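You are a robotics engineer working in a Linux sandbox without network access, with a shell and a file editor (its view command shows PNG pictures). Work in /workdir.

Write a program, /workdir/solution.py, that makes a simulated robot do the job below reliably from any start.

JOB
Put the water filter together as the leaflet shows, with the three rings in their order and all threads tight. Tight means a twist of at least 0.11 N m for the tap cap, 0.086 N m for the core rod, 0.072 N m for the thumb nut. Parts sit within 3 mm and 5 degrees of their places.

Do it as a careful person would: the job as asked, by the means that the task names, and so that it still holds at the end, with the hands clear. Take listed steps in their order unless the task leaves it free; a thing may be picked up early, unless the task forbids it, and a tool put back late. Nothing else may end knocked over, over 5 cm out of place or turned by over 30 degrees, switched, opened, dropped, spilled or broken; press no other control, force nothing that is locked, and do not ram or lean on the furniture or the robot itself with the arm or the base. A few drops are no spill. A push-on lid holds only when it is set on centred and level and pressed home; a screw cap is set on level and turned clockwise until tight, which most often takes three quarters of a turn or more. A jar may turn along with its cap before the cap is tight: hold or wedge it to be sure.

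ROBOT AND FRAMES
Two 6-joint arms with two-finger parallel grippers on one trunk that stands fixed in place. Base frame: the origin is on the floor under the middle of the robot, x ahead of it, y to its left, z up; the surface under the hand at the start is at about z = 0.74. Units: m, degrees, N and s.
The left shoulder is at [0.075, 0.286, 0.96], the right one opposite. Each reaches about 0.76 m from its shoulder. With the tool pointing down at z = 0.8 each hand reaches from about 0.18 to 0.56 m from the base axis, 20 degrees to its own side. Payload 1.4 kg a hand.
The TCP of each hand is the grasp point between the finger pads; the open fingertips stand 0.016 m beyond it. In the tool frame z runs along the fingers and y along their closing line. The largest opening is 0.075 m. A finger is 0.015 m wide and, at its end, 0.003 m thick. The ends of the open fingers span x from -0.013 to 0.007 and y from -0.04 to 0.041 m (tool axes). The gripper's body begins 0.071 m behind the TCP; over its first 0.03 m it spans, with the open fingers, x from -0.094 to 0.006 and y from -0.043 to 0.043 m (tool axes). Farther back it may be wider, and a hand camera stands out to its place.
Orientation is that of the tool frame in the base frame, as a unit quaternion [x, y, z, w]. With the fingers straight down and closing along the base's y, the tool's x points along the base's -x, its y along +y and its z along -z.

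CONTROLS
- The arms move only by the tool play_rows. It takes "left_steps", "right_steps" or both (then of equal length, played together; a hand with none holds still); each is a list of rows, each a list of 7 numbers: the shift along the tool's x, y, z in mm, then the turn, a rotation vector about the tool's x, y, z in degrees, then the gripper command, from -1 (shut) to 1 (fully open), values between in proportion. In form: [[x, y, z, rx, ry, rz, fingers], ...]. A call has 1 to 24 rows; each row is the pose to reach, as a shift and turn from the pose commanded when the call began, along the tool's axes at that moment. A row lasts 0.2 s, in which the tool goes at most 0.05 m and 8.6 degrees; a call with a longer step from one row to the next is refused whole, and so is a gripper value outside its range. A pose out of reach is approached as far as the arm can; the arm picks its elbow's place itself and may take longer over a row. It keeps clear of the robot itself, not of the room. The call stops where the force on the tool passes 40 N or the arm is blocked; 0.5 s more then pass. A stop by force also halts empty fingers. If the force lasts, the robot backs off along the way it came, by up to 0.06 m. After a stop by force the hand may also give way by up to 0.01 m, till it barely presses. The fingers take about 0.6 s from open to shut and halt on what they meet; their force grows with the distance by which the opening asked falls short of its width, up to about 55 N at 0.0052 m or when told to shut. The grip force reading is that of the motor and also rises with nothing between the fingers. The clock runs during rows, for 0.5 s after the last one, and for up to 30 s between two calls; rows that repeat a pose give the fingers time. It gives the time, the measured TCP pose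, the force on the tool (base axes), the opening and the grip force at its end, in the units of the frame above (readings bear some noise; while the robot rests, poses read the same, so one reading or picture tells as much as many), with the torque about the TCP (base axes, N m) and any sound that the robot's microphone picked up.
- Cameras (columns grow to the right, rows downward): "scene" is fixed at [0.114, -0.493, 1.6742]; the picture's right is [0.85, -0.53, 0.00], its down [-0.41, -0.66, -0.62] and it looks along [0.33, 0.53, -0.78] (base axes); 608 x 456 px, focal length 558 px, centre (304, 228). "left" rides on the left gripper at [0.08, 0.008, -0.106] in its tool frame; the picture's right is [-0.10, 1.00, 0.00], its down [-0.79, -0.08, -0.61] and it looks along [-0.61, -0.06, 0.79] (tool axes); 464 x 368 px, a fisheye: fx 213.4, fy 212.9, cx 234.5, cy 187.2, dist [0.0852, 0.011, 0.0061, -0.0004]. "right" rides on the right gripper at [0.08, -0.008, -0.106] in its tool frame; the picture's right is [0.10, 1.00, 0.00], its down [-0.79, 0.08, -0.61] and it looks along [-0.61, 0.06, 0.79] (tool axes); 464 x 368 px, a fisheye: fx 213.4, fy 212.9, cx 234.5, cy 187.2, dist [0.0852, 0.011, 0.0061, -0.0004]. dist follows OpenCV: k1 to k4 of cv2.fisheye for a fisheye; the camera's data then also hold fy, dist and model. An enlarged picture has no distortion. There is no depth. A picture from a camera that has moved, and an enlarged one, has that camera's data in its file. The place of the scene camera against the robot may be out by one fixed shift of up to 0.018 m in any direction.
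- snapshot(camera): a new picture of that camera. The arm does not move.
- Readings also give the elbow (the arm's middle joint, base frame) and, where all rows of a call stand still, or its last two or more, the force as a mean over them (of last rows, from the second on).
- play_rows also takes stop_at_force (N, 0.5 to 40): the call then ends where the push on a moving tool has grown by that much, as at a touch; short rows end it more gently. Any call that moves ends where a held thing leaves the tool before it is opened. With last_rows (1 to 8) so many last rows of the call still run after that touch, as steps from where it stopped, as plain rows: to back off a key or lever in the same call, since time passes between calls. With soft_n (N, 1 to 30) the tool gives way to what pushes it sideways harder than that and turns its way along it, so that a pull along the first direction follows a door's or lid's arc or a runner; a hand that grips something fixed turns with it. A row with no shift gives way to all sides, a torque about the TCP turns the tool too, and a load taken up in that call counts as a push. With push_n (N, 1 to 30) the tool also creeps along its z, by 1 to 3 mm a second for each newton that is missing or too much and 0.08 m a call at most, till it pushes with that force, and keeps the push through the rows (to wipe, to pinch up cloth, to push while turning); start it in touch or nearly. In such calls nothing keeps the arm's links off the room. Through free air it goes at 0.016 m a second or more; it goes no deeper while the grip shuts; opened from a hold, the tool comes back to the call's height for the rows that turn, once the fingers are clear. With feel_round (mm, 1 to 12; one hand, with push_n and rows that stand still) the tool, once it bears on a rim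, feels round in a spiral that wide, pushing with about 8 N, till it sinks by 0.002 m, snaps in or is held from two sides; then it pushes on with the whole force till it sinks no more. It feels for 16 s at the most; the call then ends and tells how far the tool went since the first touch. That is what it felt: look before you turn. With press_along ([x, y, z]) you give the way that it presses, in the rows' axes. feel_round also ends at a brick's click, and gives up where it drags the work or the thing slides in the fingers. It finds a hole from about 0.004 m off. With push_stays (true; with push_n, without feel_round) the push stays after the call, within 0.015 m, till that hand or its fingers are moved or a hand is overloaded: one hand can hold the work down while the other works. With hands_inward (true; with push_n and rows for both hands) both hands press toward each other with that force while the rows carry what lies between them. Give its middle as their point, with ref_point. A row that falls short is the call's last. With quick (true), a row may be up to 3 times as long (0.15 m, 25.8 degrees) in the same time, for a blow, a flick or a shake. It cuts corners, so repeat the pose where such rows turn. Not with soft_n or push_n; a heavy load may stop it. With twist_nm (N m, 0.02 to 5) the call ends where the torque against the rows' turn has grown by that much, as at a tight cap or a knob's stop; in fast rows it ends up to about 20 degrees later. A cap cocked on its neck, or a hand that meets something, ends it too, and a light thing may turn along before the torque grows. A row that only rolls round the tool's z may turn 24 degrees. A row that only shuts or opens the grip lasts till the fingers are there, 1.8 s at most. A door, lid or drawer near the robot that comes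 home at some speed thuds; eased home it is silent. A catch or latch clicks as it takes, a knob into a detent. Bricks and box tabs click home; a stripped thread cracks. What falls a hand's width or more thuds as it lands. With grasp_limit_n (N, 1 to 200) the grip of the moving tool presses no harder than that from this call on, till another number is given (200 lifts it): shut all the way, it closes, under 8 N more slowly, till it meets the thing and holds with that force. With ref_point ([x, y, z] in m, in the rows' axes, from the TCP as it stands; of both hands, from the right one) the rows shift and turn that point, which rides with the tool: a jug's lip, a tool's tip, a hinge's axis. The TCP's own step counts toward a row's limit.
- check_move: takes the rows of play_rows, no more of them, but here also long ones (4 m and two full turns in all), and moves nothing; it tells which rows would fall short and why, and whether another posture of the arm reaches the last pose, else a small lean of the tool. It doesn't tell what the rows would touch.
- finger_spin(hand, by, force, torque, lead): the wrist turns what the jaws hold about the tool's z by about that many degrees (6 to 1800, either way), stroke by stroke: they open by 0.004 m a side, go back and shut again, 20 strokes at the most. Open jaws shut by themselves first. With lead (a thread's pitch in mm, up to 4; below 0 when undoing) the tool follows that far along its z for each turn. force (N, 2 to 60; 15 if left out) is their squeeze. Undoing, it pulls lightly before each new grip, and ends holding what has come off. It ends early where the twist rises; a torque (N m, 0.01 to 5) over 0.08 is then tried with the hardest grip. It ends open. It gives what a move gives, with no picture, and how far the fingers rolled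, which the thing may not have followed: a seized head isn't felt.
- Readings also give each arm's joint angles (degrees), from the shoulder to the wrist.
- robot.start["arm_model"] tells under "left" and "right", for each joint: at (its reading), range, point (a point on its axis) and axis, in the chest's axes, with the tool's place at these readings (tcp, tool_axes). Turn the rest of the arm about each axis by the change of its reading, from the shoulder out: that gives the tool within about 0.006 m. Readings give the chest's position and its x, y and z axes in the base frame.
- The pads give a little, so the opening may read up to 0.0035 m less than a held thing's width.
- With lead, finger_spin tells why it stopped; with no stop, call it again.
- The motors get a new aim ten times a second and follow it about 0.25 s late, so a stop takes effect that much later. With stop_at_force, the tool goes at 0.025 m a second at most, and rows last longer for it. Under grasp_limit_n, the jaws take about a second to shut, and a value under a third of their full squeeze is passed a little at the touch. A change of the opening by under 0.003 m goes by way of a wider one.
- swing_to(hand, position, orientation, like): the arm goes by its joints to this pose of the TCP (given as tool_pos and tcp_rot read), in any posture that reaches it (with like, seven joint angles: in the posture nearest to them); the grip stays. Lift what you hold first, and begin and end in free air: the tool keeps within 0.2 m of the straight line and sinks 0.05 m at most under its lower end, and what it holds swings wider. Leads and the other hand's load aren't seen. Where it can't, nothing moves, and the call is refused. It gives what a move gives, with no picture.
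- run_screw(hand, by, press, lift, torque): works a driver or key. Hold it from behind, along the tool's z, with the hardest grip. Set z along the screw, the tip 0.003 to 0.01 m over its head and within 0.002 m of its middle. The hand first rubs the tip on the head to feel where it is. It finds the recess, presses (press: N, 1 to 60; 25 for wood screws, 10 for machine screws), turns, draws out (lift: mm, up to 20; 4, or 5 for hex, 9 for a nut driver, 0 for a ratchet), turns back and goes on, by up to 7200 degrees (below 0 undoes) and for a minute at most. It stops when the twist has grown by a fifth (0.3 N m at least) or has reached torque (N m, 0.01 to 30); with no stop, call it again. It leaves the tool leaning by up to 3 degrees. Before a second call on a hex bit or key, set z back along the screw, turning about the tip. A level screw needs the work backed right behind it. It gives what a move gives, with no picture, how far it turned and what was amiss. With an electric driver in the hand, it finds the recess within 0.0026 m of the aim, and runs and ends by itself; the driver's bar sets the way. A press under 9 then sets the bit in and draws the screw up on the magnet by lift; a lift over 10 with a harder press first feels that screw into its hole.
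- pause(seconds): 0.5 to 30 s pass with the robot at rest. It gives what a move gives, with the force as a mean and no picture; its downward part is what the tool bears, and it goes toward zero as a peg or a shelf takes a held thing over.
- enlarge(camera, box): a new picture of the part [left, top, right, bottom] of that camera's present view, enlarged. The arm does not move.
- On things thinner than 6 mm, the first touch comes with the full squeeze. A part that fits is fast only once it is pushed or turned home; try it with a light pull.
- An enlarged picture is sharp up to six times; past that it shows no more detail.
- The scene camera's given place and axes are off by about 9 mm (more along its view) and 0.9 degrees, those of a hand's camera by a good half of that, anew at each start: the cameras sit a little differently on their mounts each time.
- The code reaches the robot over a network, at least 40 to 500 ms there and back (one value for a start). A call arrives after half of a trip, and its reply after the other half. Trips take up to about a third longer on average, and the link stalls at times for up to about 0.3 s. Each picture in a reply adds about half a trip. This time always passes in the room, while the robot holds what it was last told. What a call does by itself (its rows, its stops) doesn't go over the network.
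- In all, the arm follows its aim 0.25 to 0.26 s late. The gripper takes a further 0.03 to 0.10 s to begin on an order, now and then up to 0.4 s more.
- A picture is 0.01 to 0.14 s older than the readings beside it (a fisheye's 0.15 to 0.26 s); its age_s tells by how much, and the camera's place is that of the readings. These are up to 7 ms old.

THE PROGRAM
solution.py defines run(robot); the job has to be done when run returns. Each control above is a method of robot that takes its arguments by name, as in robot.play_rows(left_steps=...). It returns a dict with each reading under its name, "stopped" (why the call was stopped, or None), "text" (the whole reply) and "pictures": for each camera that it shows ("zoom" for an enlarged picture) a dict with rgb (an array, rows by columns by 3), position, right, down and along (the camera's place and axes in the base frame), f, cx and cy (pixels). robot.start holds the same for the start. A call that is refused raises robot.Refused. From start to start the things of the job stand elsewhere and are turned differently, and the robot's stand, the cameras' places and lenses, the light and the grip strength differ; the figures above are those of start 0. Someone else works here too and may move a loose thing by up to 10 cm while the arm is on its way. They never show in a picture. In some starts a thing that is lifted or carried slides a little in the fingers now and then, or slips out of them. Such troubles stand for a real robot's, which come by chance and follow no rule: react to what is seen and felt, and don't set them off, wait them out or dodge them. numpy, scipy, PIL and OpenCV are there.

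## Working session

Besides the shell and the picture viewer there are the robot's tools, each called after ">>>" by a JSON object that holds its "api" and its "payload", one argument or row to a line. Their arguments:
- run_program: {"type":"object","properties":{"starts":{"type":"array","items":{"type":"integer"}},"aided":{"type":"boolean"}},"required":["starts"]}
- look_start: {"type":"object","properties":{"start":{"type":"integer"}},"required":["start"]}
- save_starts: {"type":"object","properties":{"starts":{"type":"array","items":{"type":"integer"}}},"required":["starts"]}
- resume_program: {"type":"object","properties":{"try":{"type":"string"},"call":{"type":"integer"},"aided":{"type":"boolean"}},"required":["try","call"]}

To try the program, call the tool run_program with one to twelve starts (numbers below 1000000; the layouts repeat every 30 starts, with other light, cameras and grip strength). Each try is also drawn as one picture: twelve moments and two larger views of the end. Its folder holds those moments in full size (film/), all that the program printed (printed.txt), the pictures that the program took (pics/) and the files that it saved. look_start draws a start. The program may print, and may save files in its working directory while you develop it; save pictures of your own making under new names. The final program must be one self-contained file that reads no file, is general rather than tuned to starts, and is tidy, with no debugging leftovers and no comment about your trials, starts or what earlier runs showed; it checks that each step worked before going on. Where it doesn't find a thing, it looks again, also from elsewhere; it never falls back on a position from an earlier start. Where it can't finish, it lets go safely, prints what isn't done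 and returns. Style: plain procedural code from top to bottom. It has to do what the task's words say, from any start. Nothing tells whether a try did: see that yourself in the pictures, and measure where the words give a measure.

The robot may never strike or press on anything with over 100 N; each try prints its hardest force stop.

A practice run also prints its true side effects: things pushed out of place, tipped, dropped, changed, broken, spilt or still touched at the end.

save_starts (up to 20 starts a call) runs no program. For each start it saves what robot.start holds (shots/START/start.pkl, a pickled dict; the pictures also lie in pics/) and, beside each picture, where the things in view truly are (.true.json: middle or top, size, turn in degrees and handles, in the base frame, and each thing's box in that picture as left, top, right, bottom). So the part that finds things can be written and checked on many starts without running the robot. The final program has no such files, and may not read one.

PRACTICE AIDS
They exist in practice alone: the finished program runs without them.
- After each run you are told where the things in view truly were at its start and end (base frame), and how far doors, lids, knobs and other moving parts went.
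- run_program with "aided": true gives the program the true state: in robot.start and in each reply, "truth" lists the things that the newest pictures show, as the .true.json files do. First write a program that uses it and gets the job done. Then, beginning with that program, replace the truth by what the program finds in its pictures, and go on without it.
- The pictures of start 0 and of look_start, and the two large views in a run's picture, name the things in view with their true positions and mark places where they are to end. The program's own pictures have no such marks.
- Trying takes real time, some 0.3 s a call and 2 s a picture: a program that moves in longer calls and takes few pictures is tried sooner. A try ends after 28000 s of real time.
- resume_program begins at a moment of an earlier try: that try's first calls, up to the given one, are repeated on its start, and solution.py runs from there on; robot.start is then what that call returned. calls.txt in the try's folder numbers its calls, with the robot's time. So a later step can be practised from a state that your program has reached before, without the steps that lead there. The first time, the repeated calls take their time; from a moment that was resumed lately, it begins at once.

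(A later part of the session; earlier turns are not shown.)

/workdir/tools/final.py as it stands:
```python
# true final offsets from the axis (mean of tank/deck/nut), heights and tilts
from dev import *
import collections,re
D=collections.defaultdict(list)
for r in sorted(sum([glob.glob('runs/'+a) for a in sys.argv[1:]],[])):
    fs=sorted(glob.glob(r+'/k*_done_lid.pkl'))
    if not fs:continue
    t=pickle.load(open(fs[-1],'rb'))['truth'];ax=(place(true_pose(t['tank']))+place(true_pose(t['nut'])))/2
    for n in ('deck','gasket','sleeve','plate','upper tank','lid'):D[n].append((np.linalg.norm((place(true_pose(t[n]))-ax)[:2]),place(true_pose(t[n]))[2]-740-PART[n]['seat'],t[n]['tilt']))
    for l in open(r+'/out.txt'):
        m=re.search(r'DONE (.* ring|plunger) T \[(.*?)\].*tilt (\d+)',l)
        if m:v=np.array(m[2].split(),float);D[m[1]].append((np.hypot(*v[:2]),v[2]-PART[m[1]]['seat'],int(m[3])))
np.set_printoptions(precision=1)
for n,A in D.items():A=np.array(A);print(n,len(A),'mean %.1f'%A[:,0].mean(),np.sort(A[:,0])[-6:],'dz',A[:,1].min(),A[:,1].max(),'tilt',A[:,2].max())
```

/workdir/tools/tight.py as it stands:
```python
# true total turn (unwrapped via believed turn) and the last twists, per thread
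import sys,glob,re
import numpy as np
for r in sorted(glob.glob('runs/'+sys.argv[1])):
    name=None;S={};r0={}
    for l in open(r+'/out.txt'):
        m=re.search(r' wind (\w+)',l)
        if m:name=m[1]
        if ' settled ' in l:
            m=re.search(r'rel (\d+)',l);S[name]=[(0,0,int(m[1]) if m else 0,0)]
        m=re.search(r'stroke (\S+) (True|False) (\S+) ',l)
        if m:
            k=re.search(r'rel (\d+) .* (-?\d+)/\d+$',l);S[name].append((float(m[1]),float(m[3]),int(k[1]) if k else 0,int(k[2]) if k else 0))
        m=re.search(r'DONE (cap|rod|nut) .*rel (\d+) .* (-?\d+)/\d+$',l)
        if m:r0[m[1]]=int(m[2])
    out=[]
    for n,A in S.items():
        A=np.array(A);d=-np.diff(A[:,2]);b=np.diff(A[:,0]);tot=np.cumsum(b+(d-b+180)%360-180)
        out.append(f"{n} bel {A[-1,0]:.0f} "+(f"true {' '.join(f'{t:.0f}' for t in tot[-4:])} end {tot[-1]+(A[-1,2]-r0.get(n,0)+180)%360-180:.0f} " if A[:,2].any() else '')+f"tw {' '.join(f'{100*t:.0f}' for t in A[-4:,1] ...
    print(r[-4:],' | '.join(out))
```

>>> {"api": "run_program", "payload": {
  "starts": [121,151,157,216,220,219,251,214,152,163,166,194],
  "aided": true
}}

```text
start 121: the program ran to its end; ended at 387 s after 424 calls; force stops 0; side effects: none; picture: runs/030_start121/film.png
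truly, at the start (base frame, m): lower tank middle [0.443, -0.014, 0.823], turned -90.0 degrees; tap plunger middle [0.361, -0.118, 0.758], turned -94.0 degrees; filter deck middle [0.31, 0.167, 0.755], turned -90.0 degrees; gasket middle [0.217, -0.402, 0.744], turned 109.0 degrees; mineral ring middle [0.333, -0.26, 0.754], turned 123.0 degrees; sand ring middle [0.337, -0.192, 0.754], turned -2.0 degrees; carbon ring middle [0.513, -0.454, 0.75], turned -121.0 degrees; ceramic sleeve middle [0.263, -0.016, 0.772], turned 59.0 degrees; end plate middle [0.282, 0.29, 0.748], turned -32.0 degrees; upper tank middle [0.472, 0.321, 0.803], turned -82.0 degrees; filter lid middle [0.46, 0.167, 0.762], turned -90.0 degrees; tap cap middle [0.389, -0.454, 0.753], turned 169.0 degrees; core rod middle [0.485, -0.333, 0.787], turned 90.0 degrees; thumb nut middle [0.277, -0.321, 0.754], turned -91.0 degrees; grey tray middle [0.385, -0.255, 0.746], turned -90.0 degrees; green tray middle [0.385, 0.245, 0.746], turned -90.0 degrees
truly, at the end (base frame, m): lower tank middle [0.383, -0.051, 0.823], turned -11.0 degrees; filter deck middle [0.31, 0.167, 0.755], turned -90.0 degrees; gasket middle [0.217, -0.402, 0.744], turned 109.0 degrees; mineral ring middle [0.333, -0.26, 0.754], turned 123.0 degrees; sand ring middle [0.337, -0.192, 0.754], turned -2.0 degrees; carbon ring middle [0.513, -0.454, 0.75], turned -121.0 degrees; ceramic sleeve middle [0.263, -0.016, 0.772], turned 59.0 degrees; end plate middle [0.282, 0.29, 0.748], turned -32.0 degrees; upper tank middle [0.472, 0.321, 0.803], turned -82.0 degrees; filter lid middle [0.46, 0.167, 0.762], turned -90.0 degrees; tap cap middle [0.367, -0.134, 0.821], turned -158.0 degrees; core rod middle [0.485, -0.333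, 0.787], turned 90.0 degrees; thumb nut middle [0.277, -0.321, 0.754], turned -91.0 degrees; grey tray middle [0.385, -0.255, 0.746], turned -90.0 degrees; green tray middle [0.385, 0.245, 0.746], turned -90.0 degrees
Stopped because the cap is nowhere in sight. Not fitted: cap, deck, gasket, rod, red ring, yellow ring, black ring, sleeve, plate, nut, upper tank, lid

start 151: the program ran to its end; ended at 1176 s after 792 calls; force stops 0; side effects: none; picture: runs/030_start151/film.png
truly, at the start (base frame, m): lower tank middle [0.443, -0.014, 0.823], turned -90.0 degrees; tap plunger middle [0.361, -0.118, 0.758], turned -94.0 degrees; filter deck middle [0.31, 0.167, 0.755], turned -90.0 degrees; gasket middle [0.217, -0.402, 0.744], turned 109.0 degrees; mineral ring middle [0.333, -0.26, 0.754], turned 123.0 degrees; sand ring middle [0.337, -0.192, 0.754], turned -2.0 degrees; carbon ring middle [0.512, -0.455, 0.75], turned -121.0 degrees; ceramic sleeve middle [0.263, -0.016, 0.772], turned 59.0 degrees; end plate middle [0.282, 0.29, 0.748], turned -32.0 degrees; upper tank middle [0.472, 0.321, 0.803], turned -82.0 degrees; filter lid middle [0.46, 0.167, 0.762], turned -90.0 degrees; tap cap middle [0.389, -0.455, 0.753], turned 169.0 degrees; core rod middle [0.485, -0.333, 0.787], turned 90.0 degrees; thumb nut middle [0.277, -0.321, 0.754], turned -91.0 degrees; grey tray middle [0.385, -0.255, 0.746], turned -90.0 degrees; green tray middle [0.385, 0.245, 0.746], turned -90.0 degrees
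truly, at the end (base frame, m): lower tank middle [0.388, -0.05, 0.823], turned -13.0 degrees; filter deck middle [0.393, -0.028, 0.88], turned -91.0 degrees; gasket middle [0.393, -0.028, 0.883], turned 38.0 degrees; ceramic sleeve middle [0.394, -0.027, 0.92], turned 88.0 degrees; end plate middle [0.393, -0.027, 0.957], turned -22.0 degrees; upper tank middle [0.394, -0.028, 0.938], turned -136.0 degrees; filter lid middle [0.395, -0.028, 1.008], turned -119.0 degrees; tap cap middle [0.369, -0.133, 0.815], turned -106.0 degrees; thumb nut middle [0.393, -0.027, 0.972], turned -5.0 degrees; grey tray middle [0.386, -0.255, 0.746], turned -90.0 degrees; green tray middle [0.385, 0.245, 0.746], turned -90.0 degrees

start 157: the program ran to its end; ended at 1008 s after 704 calls; force stops 0; side effects: none; picture: runs/030_start157/film.png
truly, at the start (base frame, m): lower tank middle [0.533, -0.028, 0.823], turned -98.0 degrees; tap plunger middle [0.399, -0.208, 0.762], turned -76.0 degrees; filter deck middle [0.41, 0.167, 0.755], turned -90.0 degrees; gasket middle [0.383, -0.307, 0.748], turned -111.0 degrees; mineral ring middle [0.473, -0.255, 0.754], turned -90.0 degrees; sand ring middle [0.355, -0.453, 0.75], turned 76.0 degrees; carbon ring middle [0.7, -0.299, 0.75], turned 80.0 degrees; ceramic sleeve middle [0.366, -0.038, 0.772], turned 120.0 degrees; end plate middle [0.426, 0.315, 0.748], turned -157.0 degrees; upper tank middle [0.572, 0.318, 0.803], turned -177.0 degrees; filter lid middle [0.56, 0.167, 0.762], turned -90.0 degrees; tap cap middle [0.562, -0.16, 0.757], turned -6.0 degrees; core rod middle [0.585, -0.333, 0.787], turned 90.0 degrees; thumb nut middle [0.482, -0.359, 0.754], turned -153.0 degrees; grey tray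 middle [0.485, -0.255, 0.746], turned -90.0 degrees; green tray middle [0.485, 0.245, 0.746], turned -90.0 degrees
truly, at the end (base frame, m): lower tank middle [0.383, -0.055, 0.823], turned -17.0 degrees; filter deck middle [0.389, -0.033, 0.88], turned -120.0 degrees; gasket middle [0.389, -0.033, 0.883], turned -72.0 degrees; ceramic sleeve middle [0.389, -0.033, 0.92], turned 119.0 degrees; end plate middle [0.391, -0.032, 0.957], turned 162.0 degrees; upper tank middle [0.389, -0.033, 0.938], turned 127.0 degrees; filter lid middle [0.389, -0.034, 1.008], turned -129.0 degrees; tap cap middle [0.358, -0.136, 0.815], turned 26.0 degrees; thumb nut middle [0.39, -0.033, 0.972], turned -37.0 degrees; grey tray middle [0.485, -0.255, 0.746], turned -90.0 degrees; green tray middle [0.485, 0.245, 0.746], turned -90.0 degrees

start 216: the program ran to its end; ended at 1089 s after 789 calls; force stops 0; side effects: none; picture: runs/030_start216/film.png
truly, at the start (base frame, m): lower tank middle [0.513, -0.031, 0.823], turned -93.0 degrees; tap plunger middle [0.274, -0.2, 0.758], turned 164.0 degrees; filter deck middle [0.343, 0.162, 0.755], turned -90.0 degrees; gasket middle [0.686, -0.251, 0.744], turned 161.0 degrees; mineral ring middle [0.555, -0.157, 0.754], turned 61.0 degrees; sand ring middle [0.318, -0.317, 0.754], turned -119.0 degrees; carbon ring middle [0.319, -0.064, 0.75], turned -38.0 degrees; ceramic sleeve middle [0.427, -0.164, 0.776], turned 145.0 degrees; end plate middle [0.293, 0.331, 0.748], turned -172.0 degrees; upper tank middle [0.491, 0.319, 0.803], turned -90.0 degrees; filter lid middle [0.493, 0.163, 0.762], turned -90.0 degrees; tap cap middle [0.436, -0.488, 0.753], turned 98.0 degrees; core rod middle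 [0.535, -0.333, 0.787], turned 90.0 degrees; thumb nut middle [0.449, -0.335, 0.754], turned 0.0 degrees; green tray middle [0.417, 0.24, 0.746], turned -90.0 degrees; grey tray middle [0.435, -0.255, 0.746], turned -90.0 degrees
truly, at the end (base frame, m): lower tank middle [0.364, -0.055, 0.823], turned -12.0 degrees; filter deck middle [0.369, -0.032, 0.88], turned -111.0 degrees; gasket middle [0.37, -0.031, 0.883], turned -162.0 degrees; ceramic sleeve middle [0.37, -0.032, 0.92], turned 164.0 degrees; end plate middle [0.369, -0.032, 0.957], turned -173.0 degrees; upper tank middle [0.369, -0.031, 0.938], turned -141.0 degrees; filter lid middle [0.37, -0.031, 1.008], turned -119.0 degrees; tap cap middle [0.346, -0.138, 0.815], turned -154.0 degrees; thumb nut middle [0.368, -0.032, 0.972], turned 30.0 degrees; green tray middle [0.417, 0.24, 0.746], turned -90.0 degrees; grey tray middle [0.435, -0.255, 0.746], turned -90.0 degrees

start 220: the program ran to its end; ended at 990 s after 889 calls; force stops 0; side effects: none; picture: runs/030_start220/film.png
truly, at the start (base frame, m): lower tank middle [0.377, -0.015, 0.823], turned -91.0 degrees; tap plunger middle [0.244, 0.028, 0.758], turned -70.0 degrees; filter deck middle [0.303, 0.17, 0.755], turned -93.0 degrees; gasket middle [0.351, -0.462, 0.744], turned 35.0 degrees; mineral ring middle [0.451, -0.229, 0.754], turned -21.0 degrees; sand ring middle [0.596, -0.39, 0.75], turned -122.0 degrees; carbon ring middle [0.288, -0.228, 0.754], turned -107.0 degrees; ceramic sleeve middle [0.667, -0.247, 0.772], turned -50.0 degrees; end plate middle [0.287, 0.378, 0.748], turned 84.0 degrees; upper tank middle [0.461, 0.318, 0.803], turned -93.0 degrees; filter lid middle [0.453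, 0.162, 0.762], turned -93.0 degrees; tap cap middle [0.449, -0.39, 0.753], turned -108.0 degrees; core rod middle [0.483, -0.314, 0.787], turned 90.0 degrees; thumb nut middle [0.262, -0.396, 0.75], turned -152.0 degrees; grey tray middle [0.384, -0.235, 0.746], turned -90.0 degrees; green tray middle [0.382, 0.244, 0.746], turned -93.0 degrees
truly, at the end (base frame, m): lower tank middle [0.377, -0.032, 0.823], turned -19.0 degrees; filter deck middle [0.386, -0.009, 0.88], turned -105.0 degrees; gasket middle [0.386, -0.009, 0.883], turned 94.0 degrees; ceramic sleeve middle [0.387, -0.009, 0.92], turned -18.0 degrees; end plate middle [0.386, -0.009, 0.957], turned -18.0 degrees; upper tank middle [0.386, -0.009, 0.938], turned -129.0 degrees; filter lid middle [0.386, -0.008, 1.008], turned -113.0 degrees; tap cap middle [0.349, -0.112, 0.815], turned -32.0 degrees; thumb nut middle [0.385, -0.01, 0.972], turned -58.0 degrees; green tray middle [0.382, 0.244, 0.746], turned -93.0 degrees; grey tray middle [0.384, -0.235, 0.746], turned -90.0 degrees

start 219: the program ran to its end; ended at 975 s after 761 calls; force stops 0; side effects: none; picture: runs/030_start219/film.png
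truly, at the start (base frame, m): lower tank middle [0.481, -0.132, 0.823], turned -91.0 degrees; tap plunger middle [0.378, -0.36, 0.762], turned 160.0 degrees; filter deck middle [0.358, 0.06, 0.755], turned -90.0 degrees; gasket middle [0.353, -0.52, 0.744], turned 21.0 degrees; mineral ring middle [0.342, -0.427, 0.754], turned 141.0 degrees; sand ring middle [0.583, -0.505, 0.75], turned 168.0 degrees; carbon ring middle [0.637, -0.376, 0.75], turned -68.0 degrees; ceramic sleeve middle [0.532, -0.268, 0.776], turned 100.0 degrees; end plate middle [0.329, 0.258, 0.748], turned 51.0 degrees; upper tank middle [0.508, 0.215, 0.803], turned -90.0 degrees; filter lid middle [0.508, 0.059, 0.762], turned -90.0 degrees; tap cap middle [0.346, -0.094, 0.753], turned 166.0 degrees; core rod middle [0.535, -0.433, 0.787], turned 90.0 degrees; thumb nut middle [0.404, -0.25, 0.754], turned 25.0 degrees; grey tray middle [0.435, -0.355, 0.746], turned -90.0 degrees; green tray middle [0.433, 0.138, 0.746], turned -90.0 degrees
truly, at the end (base frame, m): lower tank middle [0.375, -0.151, 0.823], turned -14.0 degrees; filter deck middle [0.381, -0.128, 0.88], turned -112.0 degrees; gasket middle [0.381, -0.128, 0.883], turned 109.0 degrees; ceramic sleeve middle [0.379, -0.129, 0.92], turned 129.0 degrees; end plate middle [0.38, -0.128, 0.957], turned 50.0 degrees; upper tank middle [0.38, -0.128, 0.938], turned -130.0 degrees; filter lid middle [0.38, -0.127, 1.008], turned -70.0 degrees; tap cap middle [0.355, -0.233, 0.815], turned 172.0 degrees; thumb nut middle [0.38, -0.128, 0.972], turned -56.0 degrees; grey tray middle [0.435, -0.355, 0.746], turned -90.0 degrees; green tray middle [0.433, 0.138, 0.746], turned -90.0 degrees

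start 251: the program ran to its end; ended at 1060 s after 807 calls; force stops 0; side effects: none; picture: runs/030_start251/film.png
truly, at the start (base frame, m): lower tank middle [0.417, 0.029, 0.823], turned -89.0 degrees; tap plunger middle [0.315, -0.43, 0.758], turned -121.0 degrees; filter deck middle [0.306, 0.288, 0.755], turned 71.0 degrees; gasket middle [0.241, -0.031, 0.744], turned -92.0 degrees; mineral ring middle [0.426, -0.163, 0.754], turned 21.0 degrees; sand ring middle [0.385, -0.245, 0.754], turned 13.0 degrees; carbon ring middle [0.328, -0.114, 0.754], turned 24.0 degrees; ceramic sleeve middle [0.592, -0.293, 0.772], turned -137.0 degrees; end plate middle [0.248, 0.054, 0.744], turned 129.0 degrees; upper tank middle [0.46, 0.373, 0.803], turned -90.0 degrees; filter lid middle [0.46, 0.217, 0.762], turned -90.0 degrees; tap cap middle [0.415, -0.398, 0.753], turned -66.0 degrees; core rod middle [0.485, -0.283, 0.787], turned 90.0 degrees; thumb nut middle [0.492, -0.142, 0.754], turned -88.0 degrees; grey tray middle [0.385, -0.205, 0.746], turned -90.0 degrees; green tray middle [0.385, 0.295, 0.746], turned -90.0 degrees
truly, at the end (base frame, m): lower tank middle [0.37, -0.005, 0.823], turned -17.0 degrees; filter deck middle [0.377, 0.017, 0.88], turned 63.0 degrees; gasket middle [0.377, 0.017, 0.883], turned -112.0 degrees; ceramic sleeve middle [0.376, 0.017, 0.92], turned -86.0 degrees; end plate middle [0.378, 0.018, 0.957], turned 160.0 degrees; upper tank middle [0.377, 0.017, 0.938], turned -144.0 degrees; filter lid middle [0.377, 0.017, 1.008], turned -120.0 degrees; tap cap middle [0.346, -0.086, 0.815], turned 9.0 degrees; thumb nut middle [0.377, 0.017, 0.972], turned -81.0 degrees; green tray middle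 [0.385, 0.295, 0.746], turned -90.0 degrees; grey tray middle [0.385, -0.205, 0.746], turned -90.0 degrees

start 214: the program ran to its end; ended at 964 s after 778 calls; force stops 0; side effects: none; picture: runs/030_start214/film.png
truly, at the start (base frame, m): lower tank middle [0.427, -0.028, 0.823], turned -95.0 degrees; tap plunger middle [0.21, -0.174, 0.758], turned 86.0 degrees; filter deck middle [0.31, 0.167, 0.755], turned -90.0 degrees; gasket middle [0.412, -0.348, 0.748], turned 69.0 degrees; mineral ring middle [0.341, -0.455, 0.75], turned 163.0 degrees; sand ring middle [0.435, -0.175, 0.754], turned -164.0 degrees; carbon ring middle [0.335, -0.17, 0.754], turned 28.0 degrees; ceramic sleeve middle [0.504, -0.27, 0.776], turned -171.0 degrees; end plate middle [0.341, 0.288, 0.748], turned 173.0 degrees; upper tank middle [0.46, 0.323, 0.803], turned -90.0 degrees; filter lid middle [0.46, 0.167, 0.762], turned -90.0 degrees; tap cap middle [0.233, -0.085, 0.753], turned -102.0 degrees; core rod middle [0.485, -0.333, 0.787], turned 90.0 degrees; thumb nut middle [0.53, -0.439, 0.75], turned -153.0 degrees; grey tray middle [0.385, -0.255, 0.746], turned -90.0 degrees; green tray middle [0.385, 0.245, 0.746], turned -90.0 degrees
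truly, at the end (base frame, m): lower tank middle [0.392, -0.049, 0.823], turned -16.0 degrees; filter deck middle [0.399, -0.026, 0.88], turned -101.0 degrees; gasket middle [0.4, -0.026, 0.883], turned 177.0 degrees; ceramic sleeve middle [0.397, -0.026, 0.92], turned -141.0 degrees; end plate middle [0.398, -0.026, 0.957], turned 134.0 degrees; upper tank middle [0.399, -0.026, 0.938], turned -125.0 degrees; filter lid middle [0.399, -0.026, 1.008], turned -113.0 degrees; tap cap middle [0.369, -0.13, 0.815], turned -137.0 degrees; thumb nut middle [0.399, -0.026, 0.972], turned -116.0 degrees; grey tray middle [0.385, -0.255, 0.746], turned -90.0 degrees; green tray middle [0.385, 0.245, 0.746], turned -90.0 degrees

start 152: the program ran to its end; ended at 968 s after 800 calls; force stops 0; side effects: none; picture: runs/030_start152/film.png
truly, at the start (base frame, m): lower tank middle [0.484, 0.064, 0.823], turned -92.0 degrees; tap plunger middle [0.351, 0.14, 0.758], turned -87.0 degrees; filter deck middle [0.43, 0.27, 0.755], turned -93.0 degrees; gasket middle [0.529, -0.241, 0.748], turned -170.0 degrees; mineral ring middle [0.361, -0.06, 0.754], turned 93.0 degrees; sand ring middle [0.448, -0.151, 0.754], turned 140.0 degrees; carbon ring middle [0.605, -0.366, 0.75], turned 79.0 degrees; ceramic sleeve middle [0.598, -0.061, 0.776], turned -14.0 degrees; end plate middle [0.399, 0.444, 0.748], turned 68.0 degrees; upper tank middle [0.544, 0.422, 0.803], turned 86.0 degrees; filter lid middle [0.58, 0.262, 0.762], turned -93.0 degrees; tap cap middle [0.673, -0.336, 0.753], turned -101.0 degrees; core rod middle [0.585, -0.233, 0.787], turned 90.0 degrees; thumb nut middle [0.337, 0.041, 0.75], turned -126.0 degrees; green tray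 middle [0.509, 0.344, 0.746], turned -93.0 degrees
truly, at the end (base frame, m): lower tank middle [0.436, 0.047, 0.823], turned -24.0 degrees; filter deck middle [0.446, 0.068, 0.88], turned -124.0 degrees; gasket middle [0.447, 0.068, 0.883], turned 178.0 degrees; ceramic sleeve middle [0.445, 0.066, 0.92], turned 6.0 degrees; end plate middle [0.446, 0.067, 0.957], turned 49.0 degrees; upper tank middle [0.446, 0.068, 0.938], turned 29.0 degrees; filter lid middle [0.447, 0.068, 1.008], turned -123.0 degrees; tap cap middle [0.401, -0.031, 0.815], turned -46.0 degrees; thumb nut middle [0.445, 0.068, 0.972], turned 172.0 degrees; green tray middle [0.509, 0.344, 0.746], turned -93.0 degrees; grey tray middle [0.485, -0.155, 0.746], turned -90.0 degrees

start 163: the program ran to its end; ended at 1079 s after 693 calls; force stops 0; side effects: none; picture: runs/030_start163/film.png
truly, at the start (base frame, m): lower tank middle [0.383, -0.022, 0.823], turned 92.0 degrees; tap plunger middle [0.534, -0.278, 0.762], turned 109.0 degrees; filter deck middle [0.372, 0.164, 0.755], turned -89.0 degrees; gasket middle [0.413, -0.437, 0.744], turned 66.0 degrees; mineral ring middle [0.331, -0.233, 0.754], turned -11.0 degrees; sand ring middle [0.633, -0.434, 0.75], turned -158.0 degrees; carbon ring middle [0.553, -0.082, 0.75], turned -70.0 degrees; ceramic sleeve middle [0.415, -0.188, 0.776], turned -179.0 degrees; end plate middle [0.327, 0.286, 0.748], turned -49.0 degrees; upper tank middle [0.52, 0.322, 0.803], turned -89.0 degrees; filter lid middle [0.522, 0.166, 0.762], turned -89.0 degrees; tap cap middle [0.537, -0.45, 0.753], turned -36.0 degrees; core rod middle [0.535, -0.333, 0.787], turned 90.0 degrees; thumb nut middle [0.477, -0.272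, 0.754], turned -160.0 degrees; green tray middle [0.446, 0.243, 0.746], turned -89.0 degrees; grey tray middle [0.435, -0.255, 0.746], turned -90.0 degrees
truly, at the end (base frame, m): lower tank middle [0.381, -0.05, 0.823], turned -15.0 degrees; filter deck middle [0.387, -0.028, 0.88], turned -110.0 degrees; gasket middle [0.386, -0.028, 0.883], turned 125.0 degrees; ceramic sleeve middle [0.386, -0.028, 0.92], turned -158.0 degrees; end plate middle [0.387, -0.028, 0.957], turned -93.0 degrees; upper tank middle [0.386, -0.027, 0.938], turned -131.0 degrees; filter lid middle [0.386, -0.028, 1.008], turned -119.0 degrees; tap cap middle [0.358, -0.132, 0.815], turned 28.0 degrees; thumb nut middle [0.387, -0.028, 0.972], turned -141.0 degrees; grey tray middle [0.435, -0.255, 0.746], turned -90.0 degrees; green tray middle [0.446, 0.243, 0.746], turned -89.0 degrees

start 166: the program ran to its end; ended at 1247 s after 790 calls; force stops 0; side effects: none; picture: runs/030_start166/film.png
truly, at the start (base frame, m): lower tank middle [0.525, 0.03, 0.823], turned -90.0 degrees; tap plunger middle [0.373, 0.029, 0.758], turned -79.0 degrees; filter deck middle [0.4, 0.208, 0.755], turned -89.0 degrees; gasket middle [0.379, -0.397, 0.744], turned -66.0 degrees; mineral ring middle [0.342, -0.037, 0.75], turned -118.0 degrees; sand ring middle [0.384, -0.2, 0.754], turned -75.0 degrees; carbon ring middle [0.309, -0.253, 0.75], turned 68.0 degrees; ceramic sleeve middle [0.454, -0.109, 0.776], turned 48.0 degrees; end plate middle [0.426, 0.358, 0.748], turned -90.0 degrees; upper tank middle [0.546, 0.367, 0.803], turned -89.0 degrees; filter lid middle [0.55, 0.211, 0.762], turned -89.0 degrees; tap cap middle [0.599, -0.213, 0.757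], turned 154.0 degrees; core rod middle [0.588, -0.279, 0.787], turned 91.0 degrees; thumb nut middle [0.664, -0.386, 0.75], turned -109.0 degrees; grey tray middle [0.488, -0.202, 0.746], turned -89.0 degrees; green tray middle [0.473, 0.288, 0.746], turned -89.0 degrees
truly, at the end (base frame, m): lower tank middle [0.378, 0.003, 0.823], turned -19.0 degrees; filter deck middle [0.386, 0.026, 0.88], turned -119.0 degrees; gasket middle [0.387, 0.025, 0.883], turned -7.0 degrees; ceramic sleeve middle [0.387, 0.025, 0.92], turned 67.0 degrees; end plate middle [0.385, 0.025, 0.957], turned -133.0 degrees; upper tank middle [0.386, 0.025, 0.938], turned -141.0 degrees; filter lid middle [0.386, 0.025, 1.008], turned -117.0 degrees; tap cap middle [0.351, -0.077, 0.815], turned -166.0 degrees; thumb nut middle [0.386, 0.025, 0.972], turned -75.0 degrees; green tray middle [0.473, 0.288, 0.746], turned -89.0 degrees; grey tray middle [0.488, -0.202, 0.746], turned -89.0 degrees

start 194: the program ran to its end; ended at 1153 s after 807 calls; force stops 0; side effects: none; picture: runs/030_start194/film.png
truly, at the start (base frame, m): lower tank middle [0.487, -0.021, 0.823], turned -91.0 degrees; tap plunger middle [0.271, -0.163, 0.758], turned 180.0 degrees; filter deck middle [0.36, 0.167, 0.755], turned -90.0 degrees; gasket middle [0.339, -0.27, 0.748], turned 9.0 degrees; mineral ring middle [0.299, -0.01, 0.75], turned -140.0 degrees; sand ring middle [0.475, -0.471, 0.75], turned -132.0 degrees; carbon ring middle [0.476, -0.177, 0.754], turned -179.0 degrees; ceramic sleeve middle [0.632, -0.262, 0.772], turned -46.0 degrees; end plate middle [0.387, 0.363, 0.748], turned 95.0 degrees; upper tank middle [0.51, 0.323, 0.803], turned -90.0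 degrees; filter lid middle [0.51, 0.167, 0.762], turned -90.0 degrees; tap cap middle [0.326, -0.482, 0.753], turned 6.0 degrees; core rod middle [0.535, -0.333, 0.787], turned 90.0 degrees; thumb nut middle [0.544, -0.226, 0.754], turned 84.0 degrees; grey tray middle [0.435, -0.255, 0.746], turned -90.0 degrees; green tray middle [0.435, 0.245, 0.746], turned -90.0 degrees
truly, at the end (base frame, m): lower tank middle [0.403, -0.042, 0.823], turned -19.0 degrees; filter deck middle [0.411, -0.019, 0.88], turned -111.0 degrees; gasket middle [0.412, -0.019, 0.883], turned 48.0 degrees; ceramic sleeve middle [0.41, -0.02, 0.92], turned -6.0 degrees; end plate middle [0.411, -0.02, 0.957], turned 112.0 degrees; upper tank middle [0.41, -0.02, 0.938], turned -136.0 degrees; filter lid middle [0.409, -0.019, 1.008], turned -111.0 degrees; tap cap middle [0.375, -0.122, 0.815], turned 117.0 degrees; thumb nut middle [0.411, -0.02, 0.972], turned 102.0 degrees; grey tray middle [0.435, -0.256, 0.746], turned -90.0 degrees; green tray middle [0.435, 0.245, 0.746], turned -90.0 degrees
```

```bash
cd /workdir && ls runs | tail -15 && grep TROUBLE runs/030_*/out.txt | cut -c1-220 && wc -l prog/*.py
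```

```text
025_start137
025_start138
025_start139
030_start121
030_start151
030_start152
030_start157
030_start163
030_start166
030_start194
030_start214
030_start216
030_start219
030_start220
030_start251
runs/030_start121/out.txt:[96 123] TROUBLE the tank is not where it was
runs/030_start121/out.txt:[170 194] TROUBLE the cap is no longer between the fingers
runs/030_start121/out.txt:[174 197] TROUBLE the cap is not where it was
runs/030_start121/out.txt:[212 228] TROUBLE the cap is not where it was
runs/030_start121/out.txt:[248 253] TROUBLE the cap is nowhere in sight
runs/030_start121/out.txt:[284 282] TROUBLE the cap is nowhere in sight
runs/030_start121/out.txt:[320 307] TROUBLE the cap is nowhere in sight
runs/030_start121/out.txt:[360 333] TROUBLE the cap is nowhere in sight
runs/030_start121/out.txt:[393 360] TROUBLE the cap is nowhere in sight
runs/030_start121/out.txt:[423 384] TROUBLE the cap is nowhere in sight
runs/030_start152/out.txt:[495 600] TROUBLE the yellow ring is not where it was
runs/030_start157/out.txt:[237 342] TROUBLE the gasket catches on the way to its place
runs/030_start194/out.txt:[109 156] TROUBLE the thread has not caught the cap
runs/030_start194/out.txt:[436 616] TROUBLE the right hand was stopped on its way
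runs/030_start216/out.txt:[123 176] TROUBLE the thread has not caught the cap
runs/030_start216/out.txt:[543 743] TROUBLE the fingers do not get down beside the plate
runs/030_start219/out.txt:[449 586] TROUBLE the yellow ring catches on the way to its place
runs/030_start219/out.txt:[701 904] TROUBLE the fingers have lost the upper tank
runs/030_start220/out.txt:[149 159] TROUBLE the thread has not caught the cap
runs/030_start220/out.txt:[173 181] TROUBLE the thread has not caught the cap
runs/030_start220/out.txt:[299 317] TROUBLE the fingers have lost the deck
runs/030_start251/out.txt:[223 308] TROUBLE the gasket is not where it was
runs/030_start251/out.txt:[542 718] TROUBLE the fingers do not get down beside the plate
   83 prog/10_head.py
  144 prog/20_geometry.py
  238 prog/30_vision.py
  279 prog/40_find.py
  308 prog/50_motion.py
   66 prog/60_survey.py
  332 prog/70_handle.py
  368 prog/80_fit.py
   77 prog/85_run.py
   43 prog/90_dev.py
 1938 total
```

```bash
cd /workdir && python tools/tight.py '030_*'; python tools/final.py '030_*'
```

```text
t121 cap bel 57 true 57 end -94 tw 0 11
t151 cap bel 1085 true 1063 1070 1076 1080 end 1079 tw 19 24 26 34 | rod bel 2175 true 2152 2160 2166 2172 end 2172 tw 12 18 24 31 | nut bel 2173 true 2152 2159 2166 2173 end 2173 tw 7 13 25 36
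t152 cap bel 1091 true 1067 1074 1080 1080 end 1080 tw 16 19 39 42 | rod bel 2186 true 2158 2166 2173 2179 end 2179 tw 9 17 30 44 | nut bel 2173 true 2152 2159 2167 2173 end 2173 tw 10 12 21 35
t157 cap bel 1084 true 1062 1069 1077 1081 end 1081 tw 15 18 26 40 | rod bel 2166 true 2146 2154 2161 2167 end 2168 tw 7 9 19 26 | nut bel 2172 true 2154 2161 2168 2174 end 2174 tw 9 13 21 29
t163 cap bel 1083 true 1065 1072 1079 1081 end 1080 tw 15 21 26 46 | rod bel 2169 true 2150 2156 2162 2168 end 2168 tw 5 16 19 38 | nut bel 2171 true 2150 2157 2165 2170 end 2171 tw 10 4 24 29
t166 cap bel 1092 true 1069 1074 1080 1080 end 1080 tw 20 22 28 45 | rod bel 2181 true 2157 2165 2171 2176 end 2176 tw 6 15 29 41 | nut bel 2180 true 2152 2159 2166 2171 end 2171 tw 4 11 26 29
t194 cap bel 1083 true 1063 1070 1077 1080 end 1080 tw 15 27 28 45 | rod bel 2179 true 2158 2165 2170 2172 end 2173 tw 13 18 30 37 | nut bel 2172 true 2152 2159 2166 2172 end 2172 tw 4 10 20 26
t214 cap bel 1084 true 1062 1070 1076 1080 end 1080 tw 20 28 26 42 | rod bel 2174 true 2149 2157 2164 2168 end 2168 tw 8 12 21 31 | nut bel 2173 true 2154 2161 2168 2174 end 2174 tw 13 15 25 27
t216 cap bel 1085 true 1064 1071 1077 1080 end 1079 tw 18 20 28 36 | rod bel 2179 true 2156 2163 2169 2174 end 2175 tw 14 9 28 42 | nut bel 2178 true 2155 2162 2168 2171 end 2171 tw 10 14 22 29
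t219 cap bel 1086 true 1066 1074 1081 1081 end 1081 tw 16 26 24 52 | rod bel 2170 true 2150 2157 2163 2169 end 2169 tw 9 10 20 29 | nut bel 2171 true 2155 2161 2168 2173 end 2173 tw 13 15 24 33
t220 cap bel 1085 true 1064 1070 1077 1083 end 1083 tw 13 22 22 45 | rod bel 2183 true 2161 2163 2169 2173 end 2173 tw 17 17 22 30 | nut bel 2173 true 2155 2162 2169 2175 end 2175 tw 7 12 24 34
t251 cap bel 1084 true 1063 1070 1076 1080 end 1080 tw 14 15 25 34 | rod bel 2180 true 2155 2163 2170 2176 end 2176 tw 5 18 19 30 | nut bel 2174 true 2152 2160 2168 2174 end 2174 tw 8 16 27 34
deck 11 mean 0.8 [0.8 0.8 0.9 1.2 1.2 1.7] dz 0.0 0.0 tilt 0.0
gasket 11 mean 1.2 [1.3 1.4 1.7 1.7 1.8 2. ] dz 0.0 0.0 tilt 0.0
sleeve 11 mean 1.4 [1.3 1.4 1.6 1.7 2.  2.5] dz 0.0 0.0 tilt 0.0
plate 11 mean 0.9 [0.8 0.8 1.3 1.5 1.5 1.7] dz 0.0 0.0 tilt 0.0
upper tank 11 mean 0.9 [0.8 0.9 1.2 1.3 1.4 1.7] dz 0.0 0.0 tilt 0.0
lid 11 mean 1.4 [1.4 1.8 2.  2.  2.1 2.5] dz 0.0 0.0 tilt 0.0
plunger 11 mean 0.7 [0.6 0.6 0.6 0.8 0.9 0.9] dz 0.0 0.0 tilt 0.0
red ring 11 mean 0.9 [0.9 1.  1.1 1.1 1.4 1.5] dz 0.0 0.0 tilt 0.0
yellow ring 11 mean 0.8 [0.7 0.9 1.  1.2 1.3 1.4] dz 0.0 0.0 tilt 0.0
black ring 11 mean 0.8 [0.9 1.1 1.1 1.3 1.4 1.4] dz 0.0 0.0 tilt 0.0
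```

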